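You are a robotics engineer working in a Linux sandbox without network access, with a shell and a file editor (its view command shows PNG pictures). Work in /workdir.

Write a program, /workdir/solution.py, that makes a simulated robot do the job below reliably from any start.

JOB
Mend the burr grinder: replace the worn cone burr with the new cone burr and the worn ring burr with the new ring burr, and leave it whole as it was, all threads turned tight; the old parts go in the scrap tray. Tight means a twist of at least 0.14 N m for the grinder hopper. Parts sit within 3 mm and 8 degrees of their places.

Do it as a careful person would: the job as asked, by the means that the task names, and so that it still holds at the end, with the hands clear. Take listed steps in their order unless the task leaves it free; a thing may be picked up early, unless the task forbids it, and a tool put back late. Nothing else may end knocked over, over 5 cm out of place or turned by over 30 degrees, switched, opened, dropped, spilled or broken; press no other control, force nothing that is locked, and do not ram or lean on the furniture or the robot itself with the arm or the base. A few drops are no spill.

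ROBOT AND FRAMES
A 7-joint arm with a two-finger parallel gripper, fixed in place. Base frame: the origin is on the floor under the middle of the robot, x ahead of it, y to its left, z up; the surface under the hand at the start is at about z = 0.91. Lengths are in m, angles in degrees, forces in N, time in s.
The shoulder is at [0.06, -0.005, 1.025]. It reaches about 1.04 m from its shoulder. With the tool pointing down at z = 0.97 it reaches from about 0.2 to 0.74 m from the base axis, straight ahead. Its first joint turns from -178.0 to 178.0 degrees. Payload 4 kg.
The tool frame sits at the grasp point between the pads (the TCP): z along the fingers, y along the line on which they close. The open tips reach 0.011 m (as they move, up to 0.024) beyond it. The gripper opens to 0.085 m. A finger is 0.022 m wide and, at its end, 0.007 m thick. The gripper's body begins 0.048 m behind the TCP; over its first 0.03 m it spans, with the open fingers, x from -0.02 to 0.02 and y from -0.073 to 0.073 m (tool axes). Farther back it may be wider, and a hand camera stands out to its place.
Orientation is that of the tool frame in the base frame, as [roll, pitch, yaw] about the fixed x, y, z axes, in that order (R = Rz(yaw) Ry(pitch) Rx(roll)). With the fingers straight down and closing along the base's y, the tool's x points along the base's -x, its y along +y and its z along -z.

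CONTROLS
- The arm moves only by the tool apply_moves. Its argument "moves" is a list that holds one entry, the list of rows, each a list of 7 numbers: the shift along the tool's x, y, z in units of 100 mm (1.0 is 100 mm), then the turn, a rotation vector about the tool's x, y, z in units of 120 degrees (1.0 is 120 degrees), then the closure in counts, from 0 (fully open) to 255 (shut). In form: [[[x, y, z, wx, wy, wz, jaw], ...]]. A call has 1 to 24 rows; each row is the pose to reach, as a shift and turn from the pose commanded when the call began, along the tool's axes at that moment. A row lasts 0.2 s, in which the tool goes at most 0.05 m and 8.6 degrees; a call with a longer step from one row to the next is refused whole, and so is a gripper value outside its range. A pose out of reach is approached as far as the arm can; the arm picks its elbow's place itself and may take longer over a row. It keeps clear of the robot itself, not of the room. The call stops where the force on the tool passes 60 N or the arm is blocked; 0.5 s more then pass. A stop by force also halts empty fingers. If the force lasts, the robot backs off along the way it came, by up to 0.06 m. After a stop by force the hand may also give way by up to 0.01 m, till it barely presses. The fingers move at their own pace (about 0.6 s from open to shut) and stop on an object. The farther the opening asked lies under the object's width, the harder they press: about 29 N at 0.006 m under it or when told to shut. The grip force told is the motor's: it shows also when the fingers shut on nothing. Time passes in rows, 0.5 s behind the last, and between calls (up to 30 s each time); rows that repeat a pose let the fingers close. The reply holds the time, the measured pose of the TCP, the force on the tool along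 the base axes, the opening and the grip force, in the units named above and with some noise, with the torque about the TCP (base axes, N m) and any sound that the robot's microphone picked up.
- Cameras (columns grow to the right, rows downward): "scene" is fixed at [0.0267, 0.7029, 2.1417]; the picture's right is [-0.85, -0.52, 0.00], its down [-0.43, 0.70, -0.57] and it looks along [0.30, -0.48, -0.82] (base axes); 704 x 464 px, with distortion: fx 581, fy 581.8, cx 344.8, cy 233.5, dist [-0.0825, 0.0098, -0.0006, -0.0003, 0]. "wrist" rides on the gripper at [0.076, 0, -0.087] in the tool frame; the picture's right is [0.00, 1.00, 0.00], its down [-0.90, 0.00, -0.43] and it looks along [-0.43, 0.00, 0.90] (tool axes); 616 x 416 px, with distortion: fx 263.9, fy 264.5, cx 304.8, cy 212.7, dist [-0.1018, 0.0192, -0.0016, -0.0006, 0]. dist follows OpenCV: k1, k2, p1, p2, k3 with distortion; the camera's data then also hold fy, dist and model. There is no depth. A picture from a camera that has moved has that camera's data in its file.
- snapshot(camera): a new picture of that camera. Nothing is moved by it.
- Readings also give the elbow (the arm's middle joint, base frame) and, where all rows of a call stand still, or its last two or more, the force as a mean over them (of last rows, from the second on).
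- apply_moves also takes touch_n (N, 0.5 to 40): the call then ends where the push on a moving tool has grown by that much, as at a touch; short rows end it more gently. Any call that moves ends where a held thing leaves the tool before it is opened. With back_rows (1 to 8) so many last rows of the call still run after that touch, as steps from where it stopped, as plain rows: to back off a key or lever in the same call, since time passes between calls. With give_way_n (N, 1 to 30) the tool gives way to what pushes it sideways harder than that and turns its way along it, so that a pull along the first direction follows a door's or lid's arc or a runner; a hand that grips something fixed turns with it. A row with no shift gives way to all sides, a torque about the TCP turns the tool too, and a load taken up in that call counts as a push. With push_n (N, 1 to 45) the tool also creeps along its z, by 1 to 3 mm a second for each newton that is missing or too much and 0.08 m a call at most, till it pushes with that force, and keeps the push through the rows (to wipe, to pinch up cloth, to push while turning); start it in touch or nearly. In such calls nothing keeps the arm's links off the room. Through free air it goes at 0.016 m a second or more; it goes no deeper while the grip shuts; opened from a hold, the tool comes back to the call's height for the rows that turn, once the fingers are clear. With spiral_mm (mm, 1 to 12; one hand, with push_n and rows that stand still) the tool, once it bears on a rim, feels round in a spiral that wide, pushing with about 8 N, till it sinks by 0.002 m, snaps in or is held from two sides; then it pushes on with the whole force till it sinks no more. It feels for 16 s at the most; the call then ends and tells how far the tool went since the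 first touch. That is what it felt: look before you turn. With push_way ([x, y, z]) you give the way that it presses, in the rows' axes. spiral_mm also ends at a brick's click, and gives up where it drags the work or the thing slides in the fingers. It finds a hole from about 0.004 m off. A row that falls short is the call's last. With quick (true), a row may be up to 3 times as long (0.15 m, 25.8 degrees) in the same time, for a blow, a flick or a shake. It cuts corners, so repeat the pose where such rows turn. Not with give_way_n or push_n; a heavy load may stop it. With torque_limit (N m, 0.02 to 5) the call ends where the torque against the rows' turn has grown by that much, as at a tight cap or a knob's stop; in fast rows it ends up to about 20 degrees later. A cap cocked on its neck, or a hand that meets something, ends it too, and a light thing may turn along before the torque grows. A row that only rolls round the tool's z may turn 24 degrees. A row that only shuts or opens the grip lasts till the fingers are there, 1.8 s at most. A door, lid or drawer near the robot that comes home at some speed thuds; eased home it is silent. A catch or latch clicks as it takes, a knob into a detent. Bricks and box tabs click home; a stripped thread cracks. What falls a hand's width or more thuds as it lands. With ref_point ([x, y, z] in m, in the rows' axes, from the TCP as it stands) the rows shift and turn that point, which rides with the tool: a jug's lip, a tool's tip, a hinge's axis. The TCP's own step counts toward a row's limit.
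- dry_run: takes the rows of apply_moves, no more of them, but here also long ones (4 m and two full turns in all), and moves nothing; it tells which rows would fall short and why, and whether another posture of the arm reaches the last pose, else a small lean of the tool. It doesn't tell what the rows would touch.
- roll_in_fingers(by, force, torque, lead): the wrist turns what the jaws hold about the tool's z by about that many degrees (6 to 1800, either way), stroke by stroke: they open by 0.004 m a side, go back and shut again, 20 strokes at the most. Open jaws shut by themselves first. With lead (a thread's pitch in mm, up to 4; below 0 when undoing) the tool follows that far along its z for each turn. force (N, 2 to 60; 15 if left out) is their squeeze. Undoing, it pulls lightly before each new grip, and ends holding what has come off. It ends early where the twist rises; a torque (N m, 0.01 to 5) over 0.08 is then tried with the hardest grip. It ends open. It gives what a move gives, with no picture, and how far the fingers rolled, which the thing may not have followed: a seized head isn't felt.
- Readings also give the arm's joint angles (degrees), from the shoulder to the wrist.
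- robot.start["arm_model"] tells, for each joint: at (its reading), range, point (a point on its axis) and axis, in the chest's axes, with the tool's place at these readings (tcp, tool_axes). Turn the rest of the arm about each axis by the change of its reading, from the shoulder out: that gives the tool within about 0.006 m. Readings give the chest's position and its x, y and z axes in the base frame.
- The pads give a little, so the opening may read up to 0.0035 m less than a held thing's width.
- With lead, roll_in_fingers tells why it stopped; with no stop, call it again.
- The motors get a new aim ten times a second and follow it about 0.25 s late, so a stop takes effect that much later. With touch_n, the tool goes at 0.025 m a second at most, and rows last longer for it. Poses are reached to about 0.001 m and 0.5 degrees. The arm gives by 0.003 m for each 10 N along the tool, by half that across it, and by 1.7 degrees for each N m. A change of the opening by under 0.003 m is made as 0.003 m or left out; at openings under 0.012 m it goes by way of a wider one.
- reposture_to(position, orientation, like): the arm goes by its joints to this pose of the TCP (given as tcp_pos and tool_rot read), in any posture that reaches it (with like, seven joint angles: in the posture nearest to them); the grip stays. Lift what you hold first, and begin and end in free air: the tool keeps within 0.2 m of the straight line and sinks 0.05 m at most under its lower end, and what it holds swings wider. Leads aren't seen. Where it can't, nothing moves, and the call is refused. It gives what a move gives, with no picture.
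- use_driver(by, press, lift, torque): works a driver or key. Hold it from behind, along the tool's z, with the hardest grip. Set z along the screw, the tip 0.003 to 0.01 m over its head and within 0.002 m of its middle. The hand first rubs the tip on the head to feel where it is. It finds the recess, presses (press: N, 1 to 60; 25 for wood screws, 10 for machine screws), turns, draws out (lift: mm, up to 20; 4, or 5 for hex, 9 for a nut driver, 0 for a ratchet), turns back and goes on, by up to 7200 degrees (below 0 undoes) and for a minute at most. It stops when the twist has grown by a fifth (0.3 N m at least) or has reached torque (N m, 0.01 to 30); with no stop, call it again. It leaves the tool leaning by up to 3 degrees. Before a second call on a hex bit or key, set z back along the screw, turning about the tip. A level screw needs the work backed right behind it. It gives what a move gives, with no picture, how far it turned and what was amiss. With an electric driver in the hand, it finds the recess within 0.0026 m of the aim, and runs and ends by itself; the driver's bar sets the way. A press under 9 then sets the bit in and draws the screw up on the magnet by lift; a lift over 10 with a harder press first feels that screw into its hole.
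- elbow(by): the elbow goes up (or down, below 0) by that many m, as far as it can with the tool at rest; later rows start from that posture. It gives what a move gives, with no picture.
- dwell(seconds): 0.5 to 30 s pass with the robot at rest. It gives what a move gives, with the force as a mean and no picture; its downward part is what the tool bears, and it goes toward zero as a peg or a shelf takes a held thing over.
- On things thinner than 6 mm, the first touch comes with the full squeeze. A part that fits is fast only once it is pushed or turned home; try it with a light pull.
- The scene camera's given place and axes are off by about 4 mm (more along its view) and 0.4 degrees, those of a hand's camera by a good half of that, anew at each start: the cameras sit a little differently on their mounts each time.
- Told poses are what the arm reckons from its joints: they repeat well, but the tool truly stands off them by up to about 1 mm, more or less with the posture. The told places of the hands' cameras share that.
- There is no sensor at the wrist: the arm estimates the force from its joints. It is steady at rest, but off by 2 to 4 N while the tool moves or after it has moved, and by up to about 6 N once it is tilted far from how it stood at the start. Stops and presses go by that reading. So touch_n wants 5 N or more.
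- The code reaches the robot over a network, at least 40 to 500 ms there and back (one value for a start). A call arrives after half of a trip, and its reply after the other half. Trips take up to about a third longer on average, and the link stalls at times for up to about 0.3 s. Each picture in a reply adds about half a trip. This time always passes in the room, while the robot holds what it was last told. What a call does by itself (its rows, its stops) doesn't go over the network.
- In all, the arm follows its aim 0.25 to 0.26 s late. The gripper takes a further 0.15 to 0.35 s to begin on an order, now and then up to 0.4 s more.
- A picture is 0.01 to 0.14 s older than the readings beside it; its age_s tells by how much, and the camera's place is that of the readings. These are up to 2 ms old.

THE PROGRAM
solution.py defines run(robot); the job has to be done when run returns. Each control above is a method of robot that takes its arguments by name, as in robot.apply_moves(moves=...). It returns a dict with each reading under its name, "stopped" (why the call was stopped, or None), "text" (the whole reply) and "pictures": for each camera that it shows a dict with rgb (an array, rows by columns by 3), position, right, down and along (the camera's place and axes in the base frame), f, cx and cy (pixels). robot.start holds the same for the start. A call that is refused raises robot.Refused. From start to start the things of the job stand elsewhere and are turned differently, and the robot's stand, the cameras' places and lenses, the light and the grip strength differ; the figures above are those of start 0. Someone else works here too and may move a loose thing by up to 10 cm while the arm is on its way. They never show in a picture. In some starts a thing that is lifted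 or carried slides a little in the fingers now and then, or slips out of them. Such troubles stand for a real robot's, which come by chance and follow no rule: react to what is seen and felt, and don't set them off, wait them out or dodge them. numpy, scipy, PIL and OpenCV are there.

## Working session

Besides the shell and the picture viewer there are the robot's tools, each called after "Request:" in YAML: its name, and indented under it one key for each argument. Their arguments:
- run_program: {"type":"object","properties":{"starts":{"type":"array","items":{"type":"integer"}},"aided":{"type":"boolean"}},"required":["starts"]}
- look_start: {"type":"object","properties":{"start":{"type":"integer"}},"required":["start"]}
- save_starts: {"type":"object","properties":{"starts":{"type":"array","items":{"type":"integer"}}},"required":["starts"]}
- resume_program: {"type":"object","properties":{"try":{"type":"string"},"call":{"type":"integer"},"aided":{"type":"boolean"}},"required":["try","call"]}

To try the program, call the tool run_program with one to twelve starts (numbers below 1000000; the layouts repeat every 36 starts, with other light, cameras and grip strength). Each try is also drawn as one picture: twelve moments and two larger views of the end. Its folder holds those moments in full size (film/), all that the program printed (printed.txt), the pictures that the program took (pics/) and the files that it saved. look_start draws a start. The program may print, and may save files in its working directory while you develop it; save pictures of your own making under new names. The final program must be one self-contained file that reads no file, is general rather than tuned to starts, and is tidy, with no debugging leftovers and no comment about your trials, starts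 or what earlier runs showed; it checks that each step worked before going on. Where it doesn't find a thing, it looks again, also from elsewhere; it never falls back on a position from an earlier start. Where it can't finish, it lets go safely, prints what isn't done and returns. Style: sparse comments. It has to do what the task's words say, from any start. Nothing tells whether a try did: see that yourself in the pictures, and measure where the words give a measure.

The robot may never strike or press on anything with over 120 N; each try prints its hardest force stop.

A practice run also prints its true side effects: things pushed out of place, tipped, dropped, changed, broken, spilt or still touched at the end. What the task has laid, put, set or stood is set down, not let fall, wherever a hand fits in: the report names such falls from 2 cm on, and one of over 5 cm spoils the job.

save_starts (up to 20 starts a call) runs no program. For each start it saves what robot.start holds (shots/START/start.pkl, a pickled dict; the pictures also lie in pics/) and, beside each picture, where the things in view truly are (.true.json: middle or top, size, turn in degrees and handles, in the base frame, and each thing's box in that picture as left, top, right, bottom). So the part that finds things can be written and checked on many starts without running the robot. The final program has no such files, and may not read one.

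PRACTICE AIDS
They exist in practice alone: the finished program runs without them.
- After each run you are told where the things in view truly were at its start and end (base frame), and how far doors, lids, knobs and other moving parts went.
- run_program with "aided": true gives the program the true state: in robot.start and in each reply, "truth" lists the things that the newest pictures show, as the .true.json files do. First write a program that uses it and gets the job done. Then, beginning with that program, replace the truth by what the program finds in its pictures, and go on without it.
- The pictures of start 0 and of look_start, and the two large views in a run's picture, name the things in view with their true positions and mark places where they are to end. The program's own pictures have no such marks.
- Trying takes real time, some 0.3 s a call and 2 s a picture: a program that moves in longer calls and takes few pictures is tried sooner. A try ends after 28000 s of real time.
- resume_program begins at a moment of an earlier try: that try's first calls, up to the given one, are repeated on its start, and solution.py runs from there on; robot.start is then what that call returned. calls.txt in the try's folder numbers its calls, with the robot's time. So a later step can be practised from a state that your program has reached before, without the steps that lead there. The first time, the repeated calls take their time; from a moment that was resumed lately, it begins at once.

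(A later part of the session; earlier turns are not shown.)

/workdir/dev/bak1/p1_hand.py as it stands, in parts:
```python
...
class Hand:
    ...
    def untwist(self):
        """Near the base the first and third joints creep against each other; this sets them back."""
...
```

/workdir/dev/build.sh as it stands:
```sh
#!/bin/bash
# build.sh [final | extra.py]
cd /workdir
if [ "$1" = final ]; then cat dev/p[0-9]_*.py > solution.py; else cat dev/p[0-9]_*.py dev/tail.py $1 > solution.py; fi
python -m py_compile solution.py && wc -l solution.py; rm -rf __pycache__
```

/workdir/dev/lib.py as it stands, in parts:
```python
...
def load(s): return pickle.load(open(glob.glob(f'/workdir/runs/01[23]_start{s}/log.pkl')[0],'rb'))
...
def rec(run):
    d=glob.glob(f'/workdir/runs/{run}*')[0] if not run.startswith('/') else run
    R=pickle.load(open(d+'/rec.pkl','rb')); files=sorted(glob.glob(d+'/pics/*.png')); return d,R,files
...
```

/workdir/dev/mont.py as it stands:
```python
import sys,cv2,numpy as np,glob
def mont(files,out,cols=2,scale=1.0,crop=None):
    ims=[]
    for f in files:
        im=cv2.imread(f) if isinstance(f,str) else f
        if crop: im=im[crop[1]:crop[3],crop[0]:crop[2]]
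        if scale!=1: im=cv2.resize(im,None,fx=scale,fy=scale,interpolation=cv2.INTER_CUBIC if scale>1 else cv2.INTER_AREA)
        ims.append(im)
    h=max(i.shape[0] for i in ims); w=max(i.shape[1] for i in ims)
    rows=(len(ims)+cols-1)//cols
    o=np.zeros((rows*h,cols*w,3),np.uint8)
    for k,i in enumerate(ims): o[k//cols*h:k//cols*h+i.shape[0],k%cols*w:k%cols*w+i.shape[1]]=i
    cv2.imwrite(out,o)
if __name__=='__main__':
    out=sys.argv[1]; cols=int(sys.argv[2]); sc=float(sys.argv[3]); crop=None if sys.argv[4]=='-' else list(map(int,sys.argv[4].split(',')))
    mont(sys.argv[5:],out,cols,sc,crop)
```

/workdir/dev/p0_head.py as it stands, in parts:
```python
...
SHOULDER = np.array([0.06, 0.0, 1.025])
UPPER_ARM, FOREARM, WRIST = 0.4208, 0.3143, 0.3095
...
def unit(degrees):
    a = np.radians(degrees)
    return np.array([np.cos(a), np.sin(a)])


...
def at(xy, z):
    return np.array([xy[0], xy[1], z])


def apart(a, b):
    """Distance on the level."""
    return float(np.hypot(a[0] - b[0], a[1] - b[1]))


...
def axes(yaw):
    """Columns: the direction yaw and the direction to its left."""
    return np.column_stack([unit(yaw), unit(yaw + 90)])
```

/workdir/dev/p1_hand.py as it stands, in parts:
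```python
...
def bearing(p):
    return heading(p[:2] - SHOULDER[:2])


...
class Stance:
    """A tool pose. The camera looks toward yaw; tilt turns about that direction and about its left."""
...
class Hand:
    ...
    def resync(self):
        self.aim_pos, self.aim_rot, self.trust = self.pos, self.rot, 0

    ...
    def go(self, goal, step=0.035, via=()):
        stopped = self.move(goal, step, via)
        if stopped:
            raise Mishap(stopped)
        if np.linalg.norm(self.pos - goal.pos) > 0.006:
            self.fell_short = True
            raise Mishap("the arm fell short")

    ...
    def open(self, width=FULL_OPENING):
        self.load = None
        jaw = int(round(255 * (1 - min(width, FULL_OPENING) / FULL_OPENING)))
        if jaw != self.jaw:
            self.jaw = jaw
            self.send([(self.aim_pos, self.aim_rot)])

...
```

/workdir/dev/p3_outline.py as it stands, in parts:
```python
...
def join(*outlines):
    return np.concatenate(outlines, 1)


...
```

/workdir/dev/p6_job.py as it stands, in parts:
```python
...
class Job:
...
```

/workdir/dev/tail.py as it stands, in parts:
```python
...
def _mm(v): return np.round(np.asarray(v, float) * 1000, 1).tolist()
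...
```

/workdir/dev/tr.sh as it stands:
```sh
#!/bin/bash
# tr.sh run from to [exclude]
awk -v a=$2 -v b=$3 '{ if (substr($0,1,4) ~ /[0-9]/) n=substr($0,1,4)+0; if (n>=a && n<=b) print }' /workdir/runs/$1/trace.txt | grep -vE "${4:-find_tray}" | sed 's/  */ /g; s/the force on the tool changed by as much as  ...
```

```bash
cd /workdir; grep -n "slipped" runs/026_*/trace.txt; cut -c1-200 runs/026_start66/trace.txt | sed -n '/slipped/,$p' | grep -v "cross:" | head -70
```

```text
runs/026_start37/trace.txt:70: 124  337.1   !! Mishap in cross: a part slipped out of the fingers
runs/026_start43/trace.txt:22:  48  173.8     !! Mishap in cross: a part slipped out of the fingers
runs/026_start66/trace.txt:54: 102  255.7   !! Mishap in cross: a part slipped out of the fingers
runs/026_start67/trace.txt:55: 109  274.6   !! Mishap in cross: a part slipped out of the fingers
 102  255.7 recover
 104  258.9 fit_burr new cone burr 
 114  274.1   follow_grinder: [450.8, 49.9] yaw 0.1 err [1.3, -0.1] 0.1
 114  274.1   find new cone burr
 123  288.0     find_tray: False 
 123  288.0     survey: at G[40.1, 271.1] z1104 
                    new cone burr [490.8, 331.2, 932.0] tilt 0>0 sc 0.79 steady err [-0.2, 1.2, 0.0] true tilt 0 yaw -85.0
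 123  288.0   take new cone burr
 130  308.2     take: G[40.1, 281.3] z959.5 twist 182 tilt [0, 0] w13.6 lean 0.0 load [-0.2, 0.0, 49.5]
 135  316.6   . apply_moves {'touch_n': 5} row 8: the force on the tool changed by as much as was asked; th [450.5, 50.0, 1109.4] 
 136  316.6   onto_seat: G[-0.3, 0.1] z1109.4 twist 270 tilt [0.0, 0.0] w13.6 h -0.1 true: off [-0.5, 0.0] h 0.0 tilt 0 yaw -27.0
 137  319.2   press: (8, 10) z 1109.4 yaw 277.3 f [-1.0, -1.3, 7.9] t [0.04, 0.14, -0.13]
 137  319.2   work_in: None G[-0.3, 0.1] z1109.4 twist 270 tilt [0.0, 0.0] w13.6 h -0.1
 138  321.8   press: (5, 10, -28) z 1108.9 yaw 249.3 f [-1.8, -0.3, 3.2] t [-0.07, -0.11, -0.02]
 139  323.4   press: (5, 5, 11) z 1108.9 yaw 260.3 f [-1.6, -1.2, 2.6] t [0.13, -0.09, 0.0]
 145  331.2   . apply_moves {'touch_n': 6} row 8: the force on the tool changed by as much as was asked; th [450.8, 49.8, 1128.5] 
 147  332.2   feel_for: 0.5 new cone burr [450.8, 49.9, 1082.5] tilt 0>0 sc 0.00 steady err [0.8, -0.1, 0.5] true tilt 0 yaw -29.0
 147  332.2 fit_burr new ring burr 
 147  332.2   find new ring burr
 157  347.9     find_tray: False 
 157  347.9     survey: at G[-141.1, 104.0] z1105 
                    new ring burr [309.6, 153.2, 923.0] tilt 0>0 sc 1.74 steady err [0.6, 0.2, 0.0] true tilt 0 yaw -131.0
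                    hopper [246.3, 269.4, 949.0] tilt 0>0 sc 1.65 steady err [1.3, 1.4, 0.0] true tilt 0 yaw 74.0
 157  347.9   take new ring burr
 162  364.9     !! Mishap in take: the new ring burr is no longer where it was seen
 162  364.9 recover
 163  367.4 fit_burr new ring burr 
 163  367.4   find new ring burr
 173  383.3     find_tray: False 
 173  383.3     survey: at G[-141.1, 103.8] z1105 
                    new ring burr [259.5, 216.8, 923.0] tilt 0>0 sc 1.79 steady err [1.5, 0.8, 0.0] true tilt 0 yaw 179.0
                    hopper [246.5, 269.0, 949.0] tilt 0>0 sc 1.65 steady err [1.5, 1.0, 0.0] true tilt 0 yaw 74.0
 181  399.1     find_tray: False 
 181  399.1     survey: at G[-191.1, 167.3] z1105 
                    hopper [246.1, 269.2, 949.0] tilt 0>0 sc 1.66 steady err [1.1, 1.2, 0.0] true tilt 0 yaw 74.0
 190  416.5     find_tray: False 
 190  416.5     survey: at G[-90.4, 190.1] z1170 
                    hopper [247.0, 268.9, 949.0] tilt 0>0 sc 1.64 steady err [2.0, 0.9, 0.0] true tilt 0 yaw 74.0
 194  431.0     plain_posture: [9.5, 14.5, -0.1, 55.4, 0.0, 110.1, 0.3]
 203  445.9     find_tray: False 
 203  445.9     survey: at G[-128.7, 15.6] z1171 
                    new ring burr [262.4, 218.2, 923.0] tilt 0>0 sc 1.76 steady err [4.4, 2.2, 0.0] true tilt 0 yaw 179.0
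 212  462.6     find_tray: False 
 212  462.6     survey: at G[-187.7, 168.6] z1105 
                    hopper [246.3, 269.1, 949.0] tilt 0>0 sc 1.66 steady err [1.3, 1.1, 0.0] true tilt 0 yaw 74.0
 221  481.0     find_tray: False 
 221  481.0     survey: at G[-0.3, 0.2] z1170 
                    hopper [262.8, 232.3, 939.7] tilt 90>-77 sc 0.63  err [17.8, -35.7, -9.3] true tilt 0 yaw 74.0
 229  504.6     find_tray: False 
 229  504.6     survey: at G[-179.8, 279.9] z1170 
                    hopper [245.3, 269.3, 949.0] tilt 0>0 sc 1.62 steady err [0.3, 1.3, 0.0] true tilt 0 yaw 74.0
 237  519.3     find_tray: False 
 237  519.3     survey: at G[40.0, 179.4] z1169 
 245  536.4     find_tray: False 
 245  536.4     survey: at G[80.2, 299.7] z1171 
 254  556.1     find_tray: True err [1.4, -2.4] 1
 254  556.1     survey: at G[-89.8, -190.1] z1170 
 262  574.3     find_tray: False 
 262  574.3     survey: at G[29.8, -160.5] z1169 
                    new ring burr [427.6, -68.4, 927.0] tilt 0>0 sc 1.58 steady err [169.6, -284.4, 4.0] true tilt 0 yaw 179.0
 271  593.9     find_tray: True err [1.6, -0.6] -2
 271  593.9     survey: at G[-23.6, -118.3] z1105 
 280  614.1     find_tray: True err [1.6, -2.3] 1
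 280  614.1     survey: at G[-179.7, -239.6] z1170 
 280  614.1     !! Lost in find: the new ring burr is not in sight
 280  614.1 recover
 281  621.3 fit_burr new ring burr 
 281  621.3   find new ring burr
 290  634.0     find_tray: True err [1.5, -0.5] -2
 290  634.0     survey: at G[-23.3, -118.6] z1105 
```

```bash
cd /workdir; export OMP_NUM_THREADS=1 OPENBLAS_NUM_THREADS=1; cut -c1-200 runs/026_start37/trace.txt | sed -n '/slipped/,$p' | grep -vE "cross:|find_tray" | head -24; cut -c1-200 runs/026_start41/trace.txt | grep -B8 -A6 "fell short"
```

```text
 124  337.1 recover
 126  339.4 fit_burr new cone burr 
 136  355.3   follow_grinder: [450.1, 0.0] yaw -0.4 err [-0.4, 0.0] -0.4
 136  355.3   find new cone burr
 145  369.3     survey: at G[-0.0, -1.5] z1170 
                    new ring burr [483.7, 130.8, 920.4] tilt 0>0 sc 1.80  err [1.7, -2.2, -5.6] true tilt 8 yaw 124.0
                    hopper [237.0, 244.0, 949.0] tilt 0>0 sc 1.57 steady err [3.0, -1.0, 0.0] true tilt 0 yaw 85.0
                    new cone burr [253.1, 224.2, 920.3] tilt 97>49 sc 0.64  err [-196.9, 259.2, -153.7] true tilt 109 yaw 29.0
 154  400.0     survey: at G[-198.4, 223.5] z1105 
                    new ring burr [481.8, 129.7, 925.1] tilt 0>0 sc 1.66  err [-0.2, -3.3, -0.9] true tilt 8 yaw 124.0
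                    hopper [234.0, 245.4, 949.0] tilt 0>0 sc 1.64 steady err [-0.0, 0.4, 0.0] true tilt 0 yaw 85.0
 163  423.5     survey: at G[-0.0, -0.0] z1170 
                    new ring burr [483.5, 131.1, 920.2] tilt 0>0 sc 1.80  err [1.5, -1.9, -5.8] true tilt 8 yaw 124.0
                    hopper [237.3, 244.0, 949.0] tilt 0>0 sc 1.56 steady err [3.3, -1.0, 0.0] true tilt 0 yaw 85.0
                    new cone burr [443.3, -184.7, 921.2] tilt 100>-111 sc 0.81  err [-6.7, -149.7, -152.8] true tilt 109 yaw 29.0
 167  453.2     plain_posture: [-0.1, 14.5, -0.4, 55.5, 0.4, 110.2, -0.2]
 176  469.6     survey: at G[-5.9, -184.4] z1105 
 185  490.9     survey: at G[30.2, -160.3] z1170 
 193  518.5     survey: at G[39.9, 179.5] z1170 
                    new ring burr [481.8, 132.6, 926.0] tilt 0>0 sc 1.78  err [-0.2, -0.4, -0.0] true tilt 8 yaw 124.0
 201  543.4     survey: at G[-119.9, 0.9] z1170 
                    new ring burr [483.2, 130.1, 922.7] tilt 180>-180 sc 1.74  err [1.2, -2.9, -3.3] true tilt 8 yaw 124.0
                    hopper [235.6, 243.7, 949.0] tilt 0>0 sc 1.62 steady err [1.6, -1.3, 0.0] true tilt 0 yaw 85.0
 209  567.5     survey: at G[-90.4, -189.6] z1170 
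 199  522.4   onto_seat: G[0.2, -0.3] z1104.3 twist 290 tilt [0.0, 0.0] w43.7 h 9.8 true: off [-0.5, 0.0] h 10.0 tilt 0 yaw -27.0
 200  526.0   press: (5, 8, -12, 0.0007) z 1104.2 yaw 283.2 f [1.7, 1.5, 4.1] t [-0.3, 0.46, 0.15]
 201  528.5   press: (5, 8, -12, 0.0007) z 1104.1 yaw 271.2 f [0.9, 1.0, 4.8] t [-0.07, 0.38, 0.02]
 202  531.0   press: (5, 8, -12, 0.0007) z 1104.1 yaw 259.2 f [-0.5, 1.5, 3.5] t [-0.32, 0.37, 0.18]
 203  533.5   press: (5, 8, -12, 0.0007) z 1104.1 yaw 247.2 f [2.3, 1.1, 4.4] t [-0.23, 0.46, 0.06]
 204  536.1   press: (5, 8, -12, 0.0007) z 1100.7 yaw 235.2 f [0.5, 0.4, -2.2] t [0.04, 0.14, -0.02]
 205  539.0   press: (8, 10) z 1094.1 yaw 235.2 f [1.6, -0.5, 8.3] t [0.19, 0.44, 0.05]
 205  539.0   work_in: None G[-0.0, -0.3] z1094.1 twist 230 tilt [0.0, 0.0] w43.1 h -0.4
 207  542.6   !! Mishap in fit_burr: the arm fell short
 207  542.6 recover
 209  546.7   cross: G[-192.4, -9.0] z1219.4 twist 230 tilt [0.0, 0.0] w59.6 wall 333 j1 12 j3 7
 211  551.5   plain_posture: [7.2, 14.3, 1.6, 55.9, -0.4, 109.7, 0.5]
 212  552.7 fit_burr new ring burr 
 214  558.8   cross: G[0.1, 0.2] z1229.9 twist 315 tilt [0.0, 0.0] w85.1 wall 209 j1 0 j3 -19
 222  572.9   follow_grinder: [600.2, 49.3] yaw 0.5 err [-0.3, -0.7] 0.5
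```

```bash
cd /workdir; export OMP_NUM_THREADS=1 OPENBLAS_NUM_THREADS=1; python dev/dbg.py 026_37:145:nc 026_37:163:nc 026_66:181:nr; dev/tr.sh 026_start41 205 260 | head -50; python - <<'E'
import pickle
R=pickle.load(open('/workdir/runs/026_start41/rec.pkl','rb'))
for k in (205,206,207): print(k,R[k][0],R[k][2]['tcp_pos'],R[k][2]['tool_rot'],R[k][2]['joint angles'],R[k][2]['stopped'],R[k][2]['text'][:300])
E
```

```text
026_37:145:nc T 109 29.0 [1, -2, -2] t97>-80 0.34
026_37:163:nc T 109 29.0 [12, 0, -2] t97>-80 0.31
026_66:181:nr T 0 179.0 [67, 32, 15] t90>0 0.27 | [29, 185, 9] t90>-160 0.34
 205 539.0 press: (8, 10) z 1094.1 yaw 235.2 f [1.6, -0.5, 8.3] t [0.19, 0.44, 0.05]
 205 539.0 work_in: None G[-0.0, -0.3] z1094.1 twist 230  w43.1 h -0.4
 207 542.6 !! Mishap in fit_burr: the arm fell short
 207 542.6 recover
 209 546.7 cross: G[-192.4, -9.0] z1219.4 twist 230  w59.6 wall 333 j1 12 j3 7
 211 551.5 plain_posture: [7.2, 14.3, 1.6, 55.9, -0.4, 109.7, 0.5]
 212 552.7 fit_burr new ring burr 
 214 558.8 cross: G[0.1, 0.2] z1229.9 twist 315  w85.1 wall 209 j1 0 j3 -19
 222 572.9 follow_grinder: [600.2, 49.3] yaw 0.5 err [-0.3, -0.7] 0.5
 222 572.9 find new ring burr
 224 576.9 cross: G[0.1, 0.3] z1169.3 twist 45  w85.1 wall 204 j1 15 j3 31
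 231 589.1 survey: at G[-0.1, 0.3] z1169 
 new ring burr [600.2, 49.2, 1072.9] tilt 0>0 sc 1.74 steady err [0.2, -0.8, -0.1] true tilt 0 yaw -89.0
 231 589.1 take new ring burr
 233 603.6 cross: G[-0.6, 0.4] z1169.6 twist 185  w68.3 wall 174 j1 7 j3 6
 236 609.0 take: G[0.1, -0.5] z1094.0 twist 185 tilt [0, 0] w43.1 lean 0.0 load [0.0, 0.0, 34.2]
 238 614.6 cross: G[0.4, -0.4] z1159.5 twist 290  w43.1 wall 209 j1 1 j3 -12
 244 622.7 . {'touch_n': 5} row 6:  [599.3, 49.5, 1104.0] 
 245 622.7 onto_seat: G[-0.9, 0.2] z1104.0 twist 290  w43.1 h 9.8 true: off [-0.5, 0.0] h 10.0 tilt 0 yaw 16.0
 246 625.9 press: (5, 8, -12, 0.0007) z 1104.1 yaw 283.2 f [1.0, -0.1, 1.3] t [-0.18, 0.26, 0.07]
 247 628.5 press: (5, 8, -12, 0.0007) z 1104.1 yaw 271.2 f [0.8, 0.6, 4.8] t [-0.26, 0.35, 0.01]
 248 631.0 press: (5, 8, -12, 0.0007) z 1104.1 yaw 259.2 f [1.7, -0.4, 4.2] t [-0.13, 0.35, 0.01]
 249 633.5 press: (5, 8, -12, 0.0007) z 1104.1 yaw 247.2 f [-0.4, 0.8, 3.6] t [-0.31, 0.15, 0.08]
 250 636.2 press: (5, 8, -12, 0.0007) z 1104.1 yaw 235.2 f [2.5, -0.7, 3.5] t [0.06, 0.54, 0.14]
 251 638.7 press: (5, 8, -12, 0.0007) z 1104.0 yaw 223.2 f [0.1, 0.0, 3.7] t [0.06, 0.17, 0.16]
 252 641.2 press: (5, 8, -12, 0.0007) z 1104.0 yaw 211.2 f [0.7, 1.4, 4.1] t [-0.29, 0.17, 0.09]
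 253 643.8 press: (5, 8, -12, 0.0007) z 1104.0 yaw 199.2 f [2.1, 2.0, 3.2] t [-0.27, 0.2, 0.0]
 254 646.3 press: (5, 8, -12, 0.0007) z 1100.1 yaw 187.2 f [3.6, 1.2, -1.9] t [-0.13, 0.21, -0.04]
 255 649.3 press: (8, 10) z 1094.1 yaw 187.2 f [2.4, 1.3, 7.4] t [-0.04, 0.27, -0.02]
 255 649.3 work_in: None G[-0.3, 0.2] z1094.1 twist 182  w43.1 h -0.1
 258 653.9 cross: G[0.1, -0.0] z1149.5 twist 182  w59.6 wall 173 j1 8 j3 9
205 apply_moves [0.6002, 0.049, 1.0941] [179.9, -0.3, 55.3] [9.3, 32.7, 9.3, 52.9, -5.2, 94.5, 53.5] None clock: 539.0
tcp_pos: [0.6002, 0.049, 1.0941]
tool_rot: [179.9, -0.3, 55.3]
contact_force: [1.6, -0.5, 8.3]
mean force: [1.46, 0.04, 5.15]
ft_torque: [0.19, 0.44, 0.05]
grip_width: 0.0431
finger_force: 37.8
joint angles: [9.3, 32.7, 9.3, 52.9, -5.2, 94.5, 53.5]
elbow: [0.2861, 0.0311, 1.3781]
joints
206 apply_moves [0.6001, 0.0491, 1.094] [179.9, -0.3, 55.3] [9.2, 32.7, 9.3, 53.0, -5.2, 94.4, 53.5] None clock: 541.0
tcp_pos: [0.6001, 0.0491, 1.094]
tool_rot: [179.9, -0.3, 55.3]
contact_force: [1.6, -0.2, -0.3]
mean force: [1.67, -0.25, -0.3]
ft_torque: [0.13, 0.28, 0.05]
grip_width: 0.0596
finger_force: 0.0
joint angles: [9.2, 32.7, 9.3, 53.0, -5.2, 94.4, 53.5]
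elbow: [0.2861, 0.0311, 1.3781]
joint
207 apply_moves [0.5998, 0.0492, 1.1429] [-179.9, 0.1, 55.3] [8.6, 34.6, 9.2, 40.6, -5.4, 105.3, 52.9] None clock: 542.6
tcp_pos: [0.5998, 0.0492, 1.1429]
tool_rot: [-179.9, 0.1, 55.3]
contact_force: [-0.3, 0.5, -2.2]
ft_torque: [-0.01, 0.11, -0.06]
grip_width: 0.0596
finger_force: 0.1
joint angles: [8.6, 34.6, 9.2, 40.6, -5.4, 105.3, 52.9]
elbow: [0.298, 0.0299, 1.3711]
joints allow a turn about the tool
```

View /workdir/v/a.png

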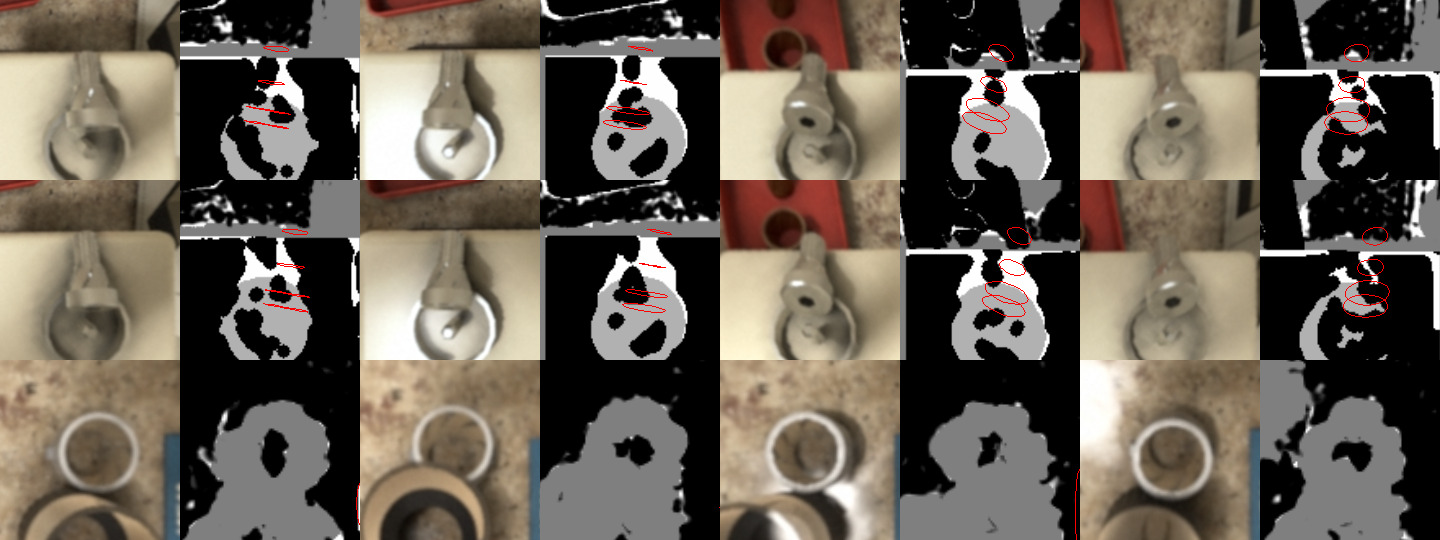

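```bash
cd /workdir; cat > /tmp/slips.py <<'E'
import glob,re,pickle,sys,numpy as np
for f in sorted(glob.glob('/workdir/runs/0[12]*/trace.txt')+glob.glob('/workdir/runs/0[3-9]*/trace.txt')):
    if sys.argv[1:] and f.split('/')[3][:3] not in sys.argv[1:]: continue
    L=open(f).read().split('\n')
    for i,l in enumerate(L):
        if 'slipped' in l and '!!' in l:
            tk=[x for x in L[:i] if re.search(r'take (new|worn|hopper)|unscrew',x)][-1]
            t0=[x for x in L[:i] if re.search(r' take:|roll_in',x)][-1]
            name='grinder hopper' if 'unscrew' in tk or 'hopper' in tk else ' '.join(tk.split()[3:6])
            k=int(l[:4]); R=pickle.load(open(f.replace('trace.txt','rec.pkl'),'rb'))
            g=[t for r in R for t in r[2].get('truth') or [] if t['name']=='burr grinder' and 'size' in t]
            if not g: continue
            g=g[-1]; a=np.radians(g['yaw']+90); A=np.array([[np.cos(a),-np.sin(a)],[np.sin(a),np.cos(a)]]); ax=np.array(g['centre'][:2])+0.0125*A[:,0]
            t=[t for r in R[k+1:] for t in r[2].get('truth') or [] if t['name']==name and 'size' in t]
            G=lambda p:np.round((np.array(p[:2])-ax)@A*1000).astype(int).tolist()
            print(f.split('/')[3],name,'dt %.1f'%(float(l[5:12])-float(t0[5:12])),'hand',G(R[k][2]['tcp_pos']),R[k][2]['tcp_pos'][2],'->',(G(t[0]['centre']),t[0]['centre'][2],t[0]['tilt']) if t else None)
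E
python /tmp/slips.py; ls runs | cut -c1-3 | uniq -c | tail -12
```

```text
016_start4 grinder hopper dt 4.7 hand [-112, 235] 1.1681 -> ([-374, 290], 0.03, 90)
018_start11 grinder hopper dt 1.4 hand [0, 1] 1.1726 -> ([1, 1], 1.105, 0)
019_start12 new ring burr dt 26.6 hand [-145, 142] 1.0037 -> ([-132, 137], 0.923, 0)
019_start16 new cone burr dt 1.6 hand [-205, 121] 1.0154 -> ([-208, 76], 0.92, 98)
019_start16 new cone burr dt 1.4 hand [-207, 57] 0.9927 -> ([-208, 71], 0.92, 98)
019_start23 worn cone burr dt 4.1 hand [8, -104] 1.0794 -> ([85, -149], 0.92, 98)
019_start9 grinder hopper dt 1.5 hand [-1, 0] 1.1722 -> ([0, 0], 1.105, 0)
022_start20 new cone burr dt 3.7 hand [-52, -4] 1.1424 -> ([-84, 74], 0.928, 126)
025_start27 new cone burr dt 1.3 hand [-176, 92] 0.9906 -> ([-168, 98], 0.92, 98)
025_start7 worn cone burr dt 1.5 hand [1, 0] 1.1546 -> ([1, 0], 1.082, 0)
026_start37 new cone burr dt 5.3 hand [-1, -1] 1.1547 -> ([-1, -35], 1.074, 109)
026_start43 grinder hopper dt 1.9 hand [0, 0] 1.1776 -> ([1, 0], 1.105, 0)
026_start66 new cone burr dt 1.3 hand [42, 280] 1.0151 -> ([40, 280], 0.932, 0)
026_start67 new cone burr dt 2.9 hand [44, 120] 1.0595 -> ([4, 141], 0.92, 98)
      1 015
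      4 016
      1 017
     10 018
     12 019
      1 020
      2 021
     12 022
      6 023
      8 024
     10 025
     12 026
```

```bash
cd /workdir; cat > /tmp/elb.py <<'E'
exec(open('/workdir/dev/lib.py').read())
for d in sorted(glob.glob('/workdir/runs/02[4-9]*')+glob.glob('/workdir/runs/0[3-9]*')):
    if sys.argv[1:] and d.split('/')[-1][:3] not in sys.argv[1:]: continue
    R=pickle.load(open(d+'/rec.pkl','rb')); out=[]
    for k,(n,kw,r) in enumerate(R):
        if 'elbow' not in r: continue
        rot=Rotation.from_euler('xyz',r['tool_rot'],degrees=True).as_matrix(); p=np.array(r['tcp_pos']); w=p-WRIST*rot[:,2]; e=np.array(r['elbow'])
        side=(e-SHOULDER)[:2]@unit(bearing(w)+90); 
        out.append((abs(side),k,np.degrees(np.arccos(-rot[2,2])),apart(w,SHOULDER),w[2],apart(p,SHOULDER),e[2],*r['joint angles'][:6]))
    out=np.array(out[3:]); a=out[out[:,0].argmax()]; big=out[out[:,2]>25]
    print(d.split('/')[-1],a.round(2).tolist(), '| tilted:',big[big[:,0].argmax()].round(2).tolist()[:6] if len(big) else '')
E
python /tmp/elb.py
```

```text
024_start25 [0.22, 384.0, 0.22, 0.28, 1.48, 0.28, 1.38, 64.6, -34.0, 56.0, 89.7, 29.2, 108.3] | tilted: 
024_start27 [0.23, 224.0, 0.22, 0.35, 1.41, 0.35, 1.35, 53.4, 39.0, 113.8, 92.4, -36.1, 102.6] | tilted: 
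024_start29 [0.19, 118.0, 0.14, 0.46, 1.41, 0.46, 1.33, -39.0, 43.6, -88.7, 69.4, 45.2, 104.0] | tilted: 
024_start30 [0.22, 300.0, 0.36, 0.28, 1.48, 0.28, 1.38, 66.3, -34.2, 56.9, 89.1, 30.0, 108.9] | tilted: 
024_start31 [0.2, 373.0, 0.32, 0.43, 1.42, 0.43, 1.33, -21.9, 43.6, -94.1, 74.2, 45.0, 103.9] | tilted: [0.03, 89.0, 30.1, 0.51, 1.21, 0.44]
024_start33 [0.15, 264.0, 0.22, 0.4, 1.48, 0.4, 1.4, -16.7, 29.0, -82.9, 69.2, 30.1, 104.6] | tilted: 
024_start34 [0.22, 134.0, 0.32, 0.27, 1.48, 0.27, 1.38, -120.3, -32.1, -55.9, 87.8, -27.5, 109.2] | tilted: 
024_start35 [0.1, 229.0, 0.0, 0.51, 1.48, 0.51, 1.36, -70.8, 38.5, -62.1, 42.6, 36.5, 112.2] | tilted: 
025_start1 [0.2, 176.0, 0.14, 0.43, 1.41, 0.43, 1.33, 2.6, 43.7, -95.8, 76.0, 44.9, 103.9] | tilted: [0.02, 354.0, 33.36, 0.17, 1.26, 0.27]
025_start10 [0.15, 264.0, 0.32, 0.41, 1.48, 0.41, 1.39, -54.6, 30.4, -81.0, 66.5, 31.6, 105.8] | tilted: 
025_start14 [0.22, 269.0, 0.14, 0.27, 1.48, 0.27, 1.37, 132.7, -34.6, 54.2, 90.5, 29.0, 108.9] | tilted: 
025_start27 [0.11, 730.0, 0.41, 0.35, 1.53, 0.35, 1.42, -111.1, -18.4, -98.8, 65.7, -19.2, 110.6] | tilted: 
025_start29 [0.22, 186.0, 0.36, 0.27, 1.48, 0.27, 1.37, 72.6, -34.9, 53.9, 90.4, 29.1, 109.1] | tilted: 
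025_start3 [0.21, 214.0, 0.1, 0.42, 1.41, 0.42, 1.34, 3.0, 43.1, -96.8, 77.7, 44.4, 103.5] | tilted: [0.05, 177.0, 65.1, 0.27, 1.1, 0.36]
025_start30 [0.17, 261.0, 0.41, 0.27, 1.48, 0.27, 1.41, -66.2, 24.7, -116.3, 87.9, 23.0, 102.4] | tilted: 
025_start33 [0.29, 151.0, 66.7, 0.31, 1.13, 0.31, 1.22, -63.2, 63.0, -88.5, 128.0, -5.4, 41.4] | tilted: [0.29, 151.0, 66.7, 0.31, 1.13, 0.31]
025_start5 [0.09, 223.0, 0.1, 0.54, 1.44, 0.54, 1.34, 27.3, 39.8, 60.9, 46.1, -36.1, 108.1] | tilted: 
025_start7 [0.2, 384.0, 0.14, 0.4, 1.44, 0.4, 1.36, -31.9, 38.7, -95.2, 76.0, 39.9, 104.0] | tilted: 
026_start37 [0.19, 257.0, 0.32, 0.39, 1.44, 0.39, 1.37, 54.8, 35.0, 101.9, 81.4, -35.0, 103.8] | tilted: 
026_start39 [0.07, 45.0, 0.22, 0.5, 1.43, 0.5, 1.39, -5.8, 29.8, -34.3, 57.2, 16.3, 97.0] | tilted: 
026_start41 [0.07, 22.0, 0.41, 0.5, 1.48, 0.5, 1.39, 8.3, 31.2, -38.9, 47.0, 20.2, 107.1] | tilted: 
026_start43 [0.1, 232.0, 0.14, 0.47, 1.41, 0.47, 1.4, 2.7, 27.7, -48.5, 68.4, 20.4, 92.1] | tilted: 
026_start46 [0.12, 30.0, 0.14, 0.47, 1.48, 0.47, 1.37, 3.3, 34.8, -68.7, 53.1, 34.1, 109.0] | tilted: 
026_start63 [0.07, 124.0, 0.14, 0.57, 1.41, 0.57, 1.34, 51.1, 40.3, 45.0, 43.5, -28.1, 103.7] | tilted: 
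026_start65 [0.1, 96.0, 0.3, 0.49, 1.41, 0.49, 1.38, 2.6, 32.3, -50.2, 62.2, 24.2, 95.0] | tilted: 
026_start66 [0.22, 332.0, 0.1, 0.28, 1.48, 0.28, 1.38, 66.0, -33.7, 57.8, 88.8, 29.5, 108.3] | tilted: 
026_start67 [0.18, 129.0, 0.22, 0.47, 1.42, 0.47, 1.33, -15.6, 44.0, -87.8, 67.6, 45.8, 104.2] | tilted: [0.12, 155.0, 68.4, 0.44, 1.06, 0.49]
026_start69 [0.13, 45.0, 0.3, 0.44, 1.43, 0.44, 1.39, -37.2, 30.0, -68.2, 69.8, 28.2, 97.1] | tilted: 
026_start70 [0.23, 91.0, 0.14, 0.27, 1.41, 0.27, 1.37, -111.1, -34.0, -58.2, 99.7, -28.6, 98.6] | tilted: 
026_start71 [0.07, 23.0, 0.28, 0.48, 1.48, 0.48, 1.39, -50.0, 27.6, 48.7, 53.9, -21.0, 105.9] | tilted: /tmp/elb.py:9: RuntimeWarning: invalid value encountered in arccos
  out.append((abs(side),k,np.degrees(np.arccos(-rot[2,2])),apart(w,SHOULDER),w[2],apart(p,SHOULDER),e[2],*r['joint angles'][:6]))
```

```bash
cd /workdir; cat > /tmp/elb2.py <<'E'
exec(open('/workdir/dev/lib.py').read())
o=[]
for d in sorted(glob.glob('/workdir/runs/0[2-9]*')):
    try: R=pickle.load(open(d+'/rec.pkl','rb'))
    except: continue
    g=[t for r in R for t in r[2].get('truth') or [] if t['name']=='burr grinder' and 'size' in t]
    if not g: continue
    g=g[-1]; A=axes(g['yaw']+90); ax=np.array(g['centre'][:2])+0.0125*A[:,0]
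    E=np.array([[*((np.array(r['elbow'][:2])-ax)@A),r['elbow'][2],k] for k,(n,kw,r) in enumerate(R) if 'elbow' in r])
    o.append((d.split('/')[-1],E[E[:,1].argmin()].round(2).tolist(),((SHOULDER[:2]-ax)@A).round(2).tolist()))
for x in sorted(o,key=lambda x:x[1][1])[:10]: print(x)
E
python /tmp/elb2.py; grep -l "elbow(" -r dev runs/*/calls.txt 2>/dev/null | head
```

```text
('025_start33', [-0.3, -0.34, 1.23, 184.0], [-0.44, -0.0])
('025_start29', [-0.45, -0.33, 1.37, 186.0], [-0.39, -0.11])
('024_start29', [-0.17, -0.29, 1.33, 118.0], [-0.39, -0.11])
('025_start3', [-0.29, -0.29, 1.34, 339.0], [-0.49, -0.1])
('025_start10', [-0.38, -0.28, 1.39, 264.0], [-0.49, -0.1])
('024_start30', [-0.48, -0.27, 1.38, 300.0], [-0.39, -0.05])
('025_start14', [-0.23, -0.27, 1.37, 269.0], [-0.39, -0.1])
('025_start7', [-0.25, -0.27, 1.38, 457.0], [-0.39, -0.1])
('024_start25', [-0.48, -0.26, 1.38, 384.0], [-0.39, -0.05])
('026_start66', [-0.48, -0.26, 1.38, 332.0], [-0.39, -0.05])
dev/bak1/p1_hand.py
```

```bash
cd /workdir; grep -n -B6 -A8 "elbow(" dev/bak1/p1_hand.py; cat > /tmp/x.py <<'E'
def experiment(robot):
    j = Job(robot); h = j.hand; j.untwist(); b = bearing(h.pos)
    def show(t): 
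        w = h.pos - WRIST * h.rot[:, 2]; e = np.array(h.now['elbow'])
        print(t, 'clock %.1f' % h.now['clock'], h.now['joint angles'], 'side %.2f z %.3f' % ((e - SHOULDER)[:2] @ unit(bearing(w) + 90), e[2]), _mm(h.pos - h.goal.pos), h.now['stopped'])
    for r, z in ((0.27, 1.17), (0.42, 1.1), (0.33, 1.1)):
        p = at(SHOULDER[:2] + r * unit(b + 10), z)
        h.go(Stance(p, bearing(p) + 180))
        for t in (45, 315, 45, 315):
            h.go(Stance(p, bearing(p) + t)); show('%.2f twist %d' % (r, t))
        for by in (0.1, 0.1):
            try:
                h.now = robot.elbow(by=by); show('   elbow'); print('     ', h.now['text'][-200:].replace('\n', ' | '))
            except robot.Refused as e: print('refused', e)
        h.resync()
E
dev/build.sh /tmp/x.py
```

```text
206-        return self.now["stopped"] or ""
207-
208-    def untwist(self):
209-        """Near the base the first and third joints creep against each other; this sets them back."""
210-        self.rise(1.23)
211-        self.go(Stance(at(SHOULDER[:2] + 0.29 * unit(bearing(self.pos)), 1.23), self.goal.yaw))
212:        self.now = self.robot.elbow(by=0.2)
213-        for _ in range(3):
214-            first, _, third, *others = self.now["joint angles"]
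215-            by = float(np.clip(third, -75, 75))
216-            if abs(by) > 30:
217-                self.now = self.robot.reposture_to(position=self.now["tcp_pos"], orientation=self.now["tool_rot"],
218-                                                   like=[first - by, 0, third - by, *others])
219-        self.resync()
220-
1820 solution.py
```

Request:
run_program:
  starts: [66]
  aided: true

```text
start 66: the program ran to its end; ended at 110 s after 33 calls; force stops 0; side effects: none; picture: runs/027_start66/film.png
truly, at the start (base frame, m): new cone burr middle [0.493, 0.329, 0.932], turned -87.0 degrees; new ring burr middle [0.309, 0.153, 0.923], turned -131.0 degrees; grinder hopper middle [0.45, 0.05, 1.099], turned -90.0 degrees; scrap tray top [0.392, -0.118, 0.914], turned -85.0 degrees; scrap tray middle [0.392, -0.118, 0.924], turned -85.0 degrees; burr grinder middle [0.438, 0.05, 0.994], turned -90.0 degrees; grinder leaflet middle [0.669, 0.072, 1.043], turned -85.0 degrees
truly, at the end (base frame, m): new cone burr middle [0.493, 0.329, 0.932], turned -87.0 degrees; new ring burr middle [0.309, 0.153, 0.923], turned -131.0 degrees; grinder hopper middle [0.45, 0.05, 1.099], turned -90.0 degrees; scrap tray top [0.392, -0.118, 0.914], turned -85.0 degrees; burr grinder middle [0.438, 0.05, 0.994], turned -90.0 degrees; scrap tray middle [0.392, -0.118, 0.924], turned -85.0 degrees; grinder leaflet middle [0.669, 0.072, 1.043], turned -85.0 degrees; spares pad middle [0.38, 0.25, 0.912], turned -90.0 degrees
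 1.0]]
   elbow clock 42.2 [1.9, -6.1, 8.9, 89.4, 0.8, 96.6, 134.1] side -0.01 z 1.443 [-0.4, -0.5, 0.2] None
       96.6, 134.1] | elbow: [0.016, -0.007, 1.4429] | out of reach, approached as far as the arm can: row 1 | chest position: [0.0, 0.0001, 1.0249] | chest axes: [[1.0, 0.0, 0.0], [0.0, 1.0, 0.0], [0.0, 0.0, 1.0]]
0.42 twist 45 clock 50.2 [14.8, 15.4, 31.6, 80.4, -8.0, 86.3, -127.0] side 0.04 z 1.430 [0.0, -0.4, -0.6] None
0.42 twist 315 clock 58.1 [-16.6, 15.1, -11.5, 79.2, 3.0, 85.9, 132.3] side -0.02 z 1.431 [-0.1, 0.2, 0.6] None
0.42 twist 45 clock 66.1 [14.9, 15.4, 32.0, 80.4, -8.3, 86.4, -126.4] side 0.04 z 1.430 [0.4, 0.1, -0.3] None
0.42 twist 315 clock 74.2 [-16.2, 15.1, -10.9, 79.3, 2.9, 85.8, 132.3] side -0.02 z 1.431 [0.1, -0.1, -0.5] None
   elbow clock 75.0 [-16.2, 15.1, -10.9, 79.1, 2.9, 85.9, 132.3] side -0.02 z 1.431 [0.2, -0.2, 0.1] None
      5.9, 132.3] | elbow: [0.1631, -0.0361, 1.4311] | out of reach, approached as far as the arm can: row 1 | chest position: [0.0, 0.0001, 1.0249] | chest axes: [[1.0, 0.0, 0.0], [0.0, 1.0, 0.0], [0.0, 0.0, 1.0]]
   elbow clock 75.9 [-16.2, 15.1, -10.9, 79.1, 2.9, 85.9, 132.3] side -0.02 z 1.431 [0.2, -0.2, 0.1] None
      5.9, 132.3] | elbow: [0.1631, -0.0361, 1.4311] | out of reach, approached as far as the arm can: row 1 | chest position: [0.0, 0.0001, 1.0249] | chest axes: [[1.0, 0.0, 0.0], [0.0, 1.0, 0.0], [0.0, 0.0, 1.0]]
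0.33 twist 45 clock 83.8 [-3.1, 2.3, 5.6, 94.2, -0.3, 83.5, -134.4] side -0.00 z 1.445 [0.1, -0.2, -0.2] None
0.33 twist 315 clock 91.9 [-10.2, 2.5, -2.1, 94.0, 0.2, 83.5, 135.2] side -0.01 z 1.445 [0.1, -0.2, 0.0] None
0.33 twist 45 clock 99.9 [-2.8, 2.3, 6.1, 94.2, -0.5, 83.4, -134.1] side -0.00 z 1.445 [0.5, -0.6, 0.3] None
0.33 twist 315 clock 107.8 [-9.7, 2.4, -1.5, 94.2, 0.0, 83.3, 135.4] side -0.01 z 1.445 [0.0, 0.1, -0.3] None
   elbow clock 108.7 [-9.6, 2.4, -1.5, 94.2, 0.0, 83.4, 135.2] side -0.01 z 1.445 [0.0, 0.1, -0.3] None
      83.4, 135.2] | elbow: [0.0759, -0.0081, 1.445] | out of reach, approached as far as the arm can: row 1 | chest position: [0.0, 0.0001, 1.0249] | chest axes: [[1.0, 0.0, 0.0], [0.0, 1.0, 0.0], [0.0, 0.0, 1.0]]
   elbow clock 109.6 [-9.6, 2.4, -1.5, 94.2, 0.0, 83.4, 135.2] side -0.01 z 1.445 [0.0, 0.1, -0.3] None
      83.4, 135.2] | elbow: [0.0759, -0.0081, 1.445] | out of reach, approached as far as the arm can: row 1 | chest position: [0.0, 0.0001, 1.0249] | chest axes: [[1.0, 0.0, 0.0], [0.0, 1.0, 0.0], [0.0, 0.0, 1.0]]
33 calls
```

```bash
cd /workdir; grep -v "^      " runs/027_start66/printed.txt | cut -c1-170 | head -12; dev/build.sh
```

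```text
0.27 twist 45 clock 16.4 [-22.8, -5.4, -12.5, 88.7, -1.1, 96.8, -132.8] side 0.01 z 1.444 [0.2, -0.6, -0.1] None
0.27 twist 315 clock 24.4 [-0.5, -6.0, 6.7, 89.4, 0.7, 96.6, 134.2] side -0.01 z 1.443 [-0.1, 0.2, -0.1] None
0.27 twist 45 clock 32.4 [-19.8, -5.6, -9.9, 88.9, -0.9, 96.7, -133.2] side 0.00 z 1.443 [-0.1, 0.4, 0.1] None
0.27 twist 315 clock 40.5 [1.9, -6.2, 9.0, 89.4, 0.8, 96.6, 134.3] side -0.01 z 1.443 [-0.5, -0.4, 0.2] None
   elbow clock 41.3 [1.9, -6.1, 8.9, 89.4, 0.8, 96.6, 134.1] side -0.01 z 1.443 [-0.4, -0.5, 0.2] None
   elbow clock 42.2 [1.9, -6.1, 8.9, 89.4, 0.8, 96.6, 134.1] side -0.01 z 1.443 [-0.4, -0.5, 0.2] None
0.42 twist 45 clock 50.2 [14.8, 15.4, 31.6, 80.4, -8.0, 86.3, -127.0] side 0.04 z 1.430 [0.0, -0.4, -0.6] None
0.42 twist 315 clock 58.1 [-16.6, 15.1, -11.5, 79.2, 3.0, 85.9, 132.3] side -0.02 z 1.431 [-0.1, 0.2, 0.6] None
0.42 twist 45 clock 66.1 [14.9, 15.4, 32.0, 80.4, -8.3, 86.4, -126.4] side 0.04 z 1.430 [0.4, 0.1, -0.3] None
0.42 twist 315 clock 74.2 [-16.2, 15.1, -10.9, 79.3, 2.9, 85.8, 132.3] side -0.02 z 1.431 [0.1, -0.1, -0.5] None
   elbow clock 75.0 [-16.2, 15.1, -10.9, 79.1, 2.9, 85.9, 132.3] side -0.02 z 1.431 [0.2, -0.2, 0.1] None
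   elbow clock 75.9 [-16.2, 15.1, -10.9, 79.1, 2.9, 85.9, 132.3] side -0.02 z 1.431 [0.2, -0.2, 0.1] None
1805 solution.py
```

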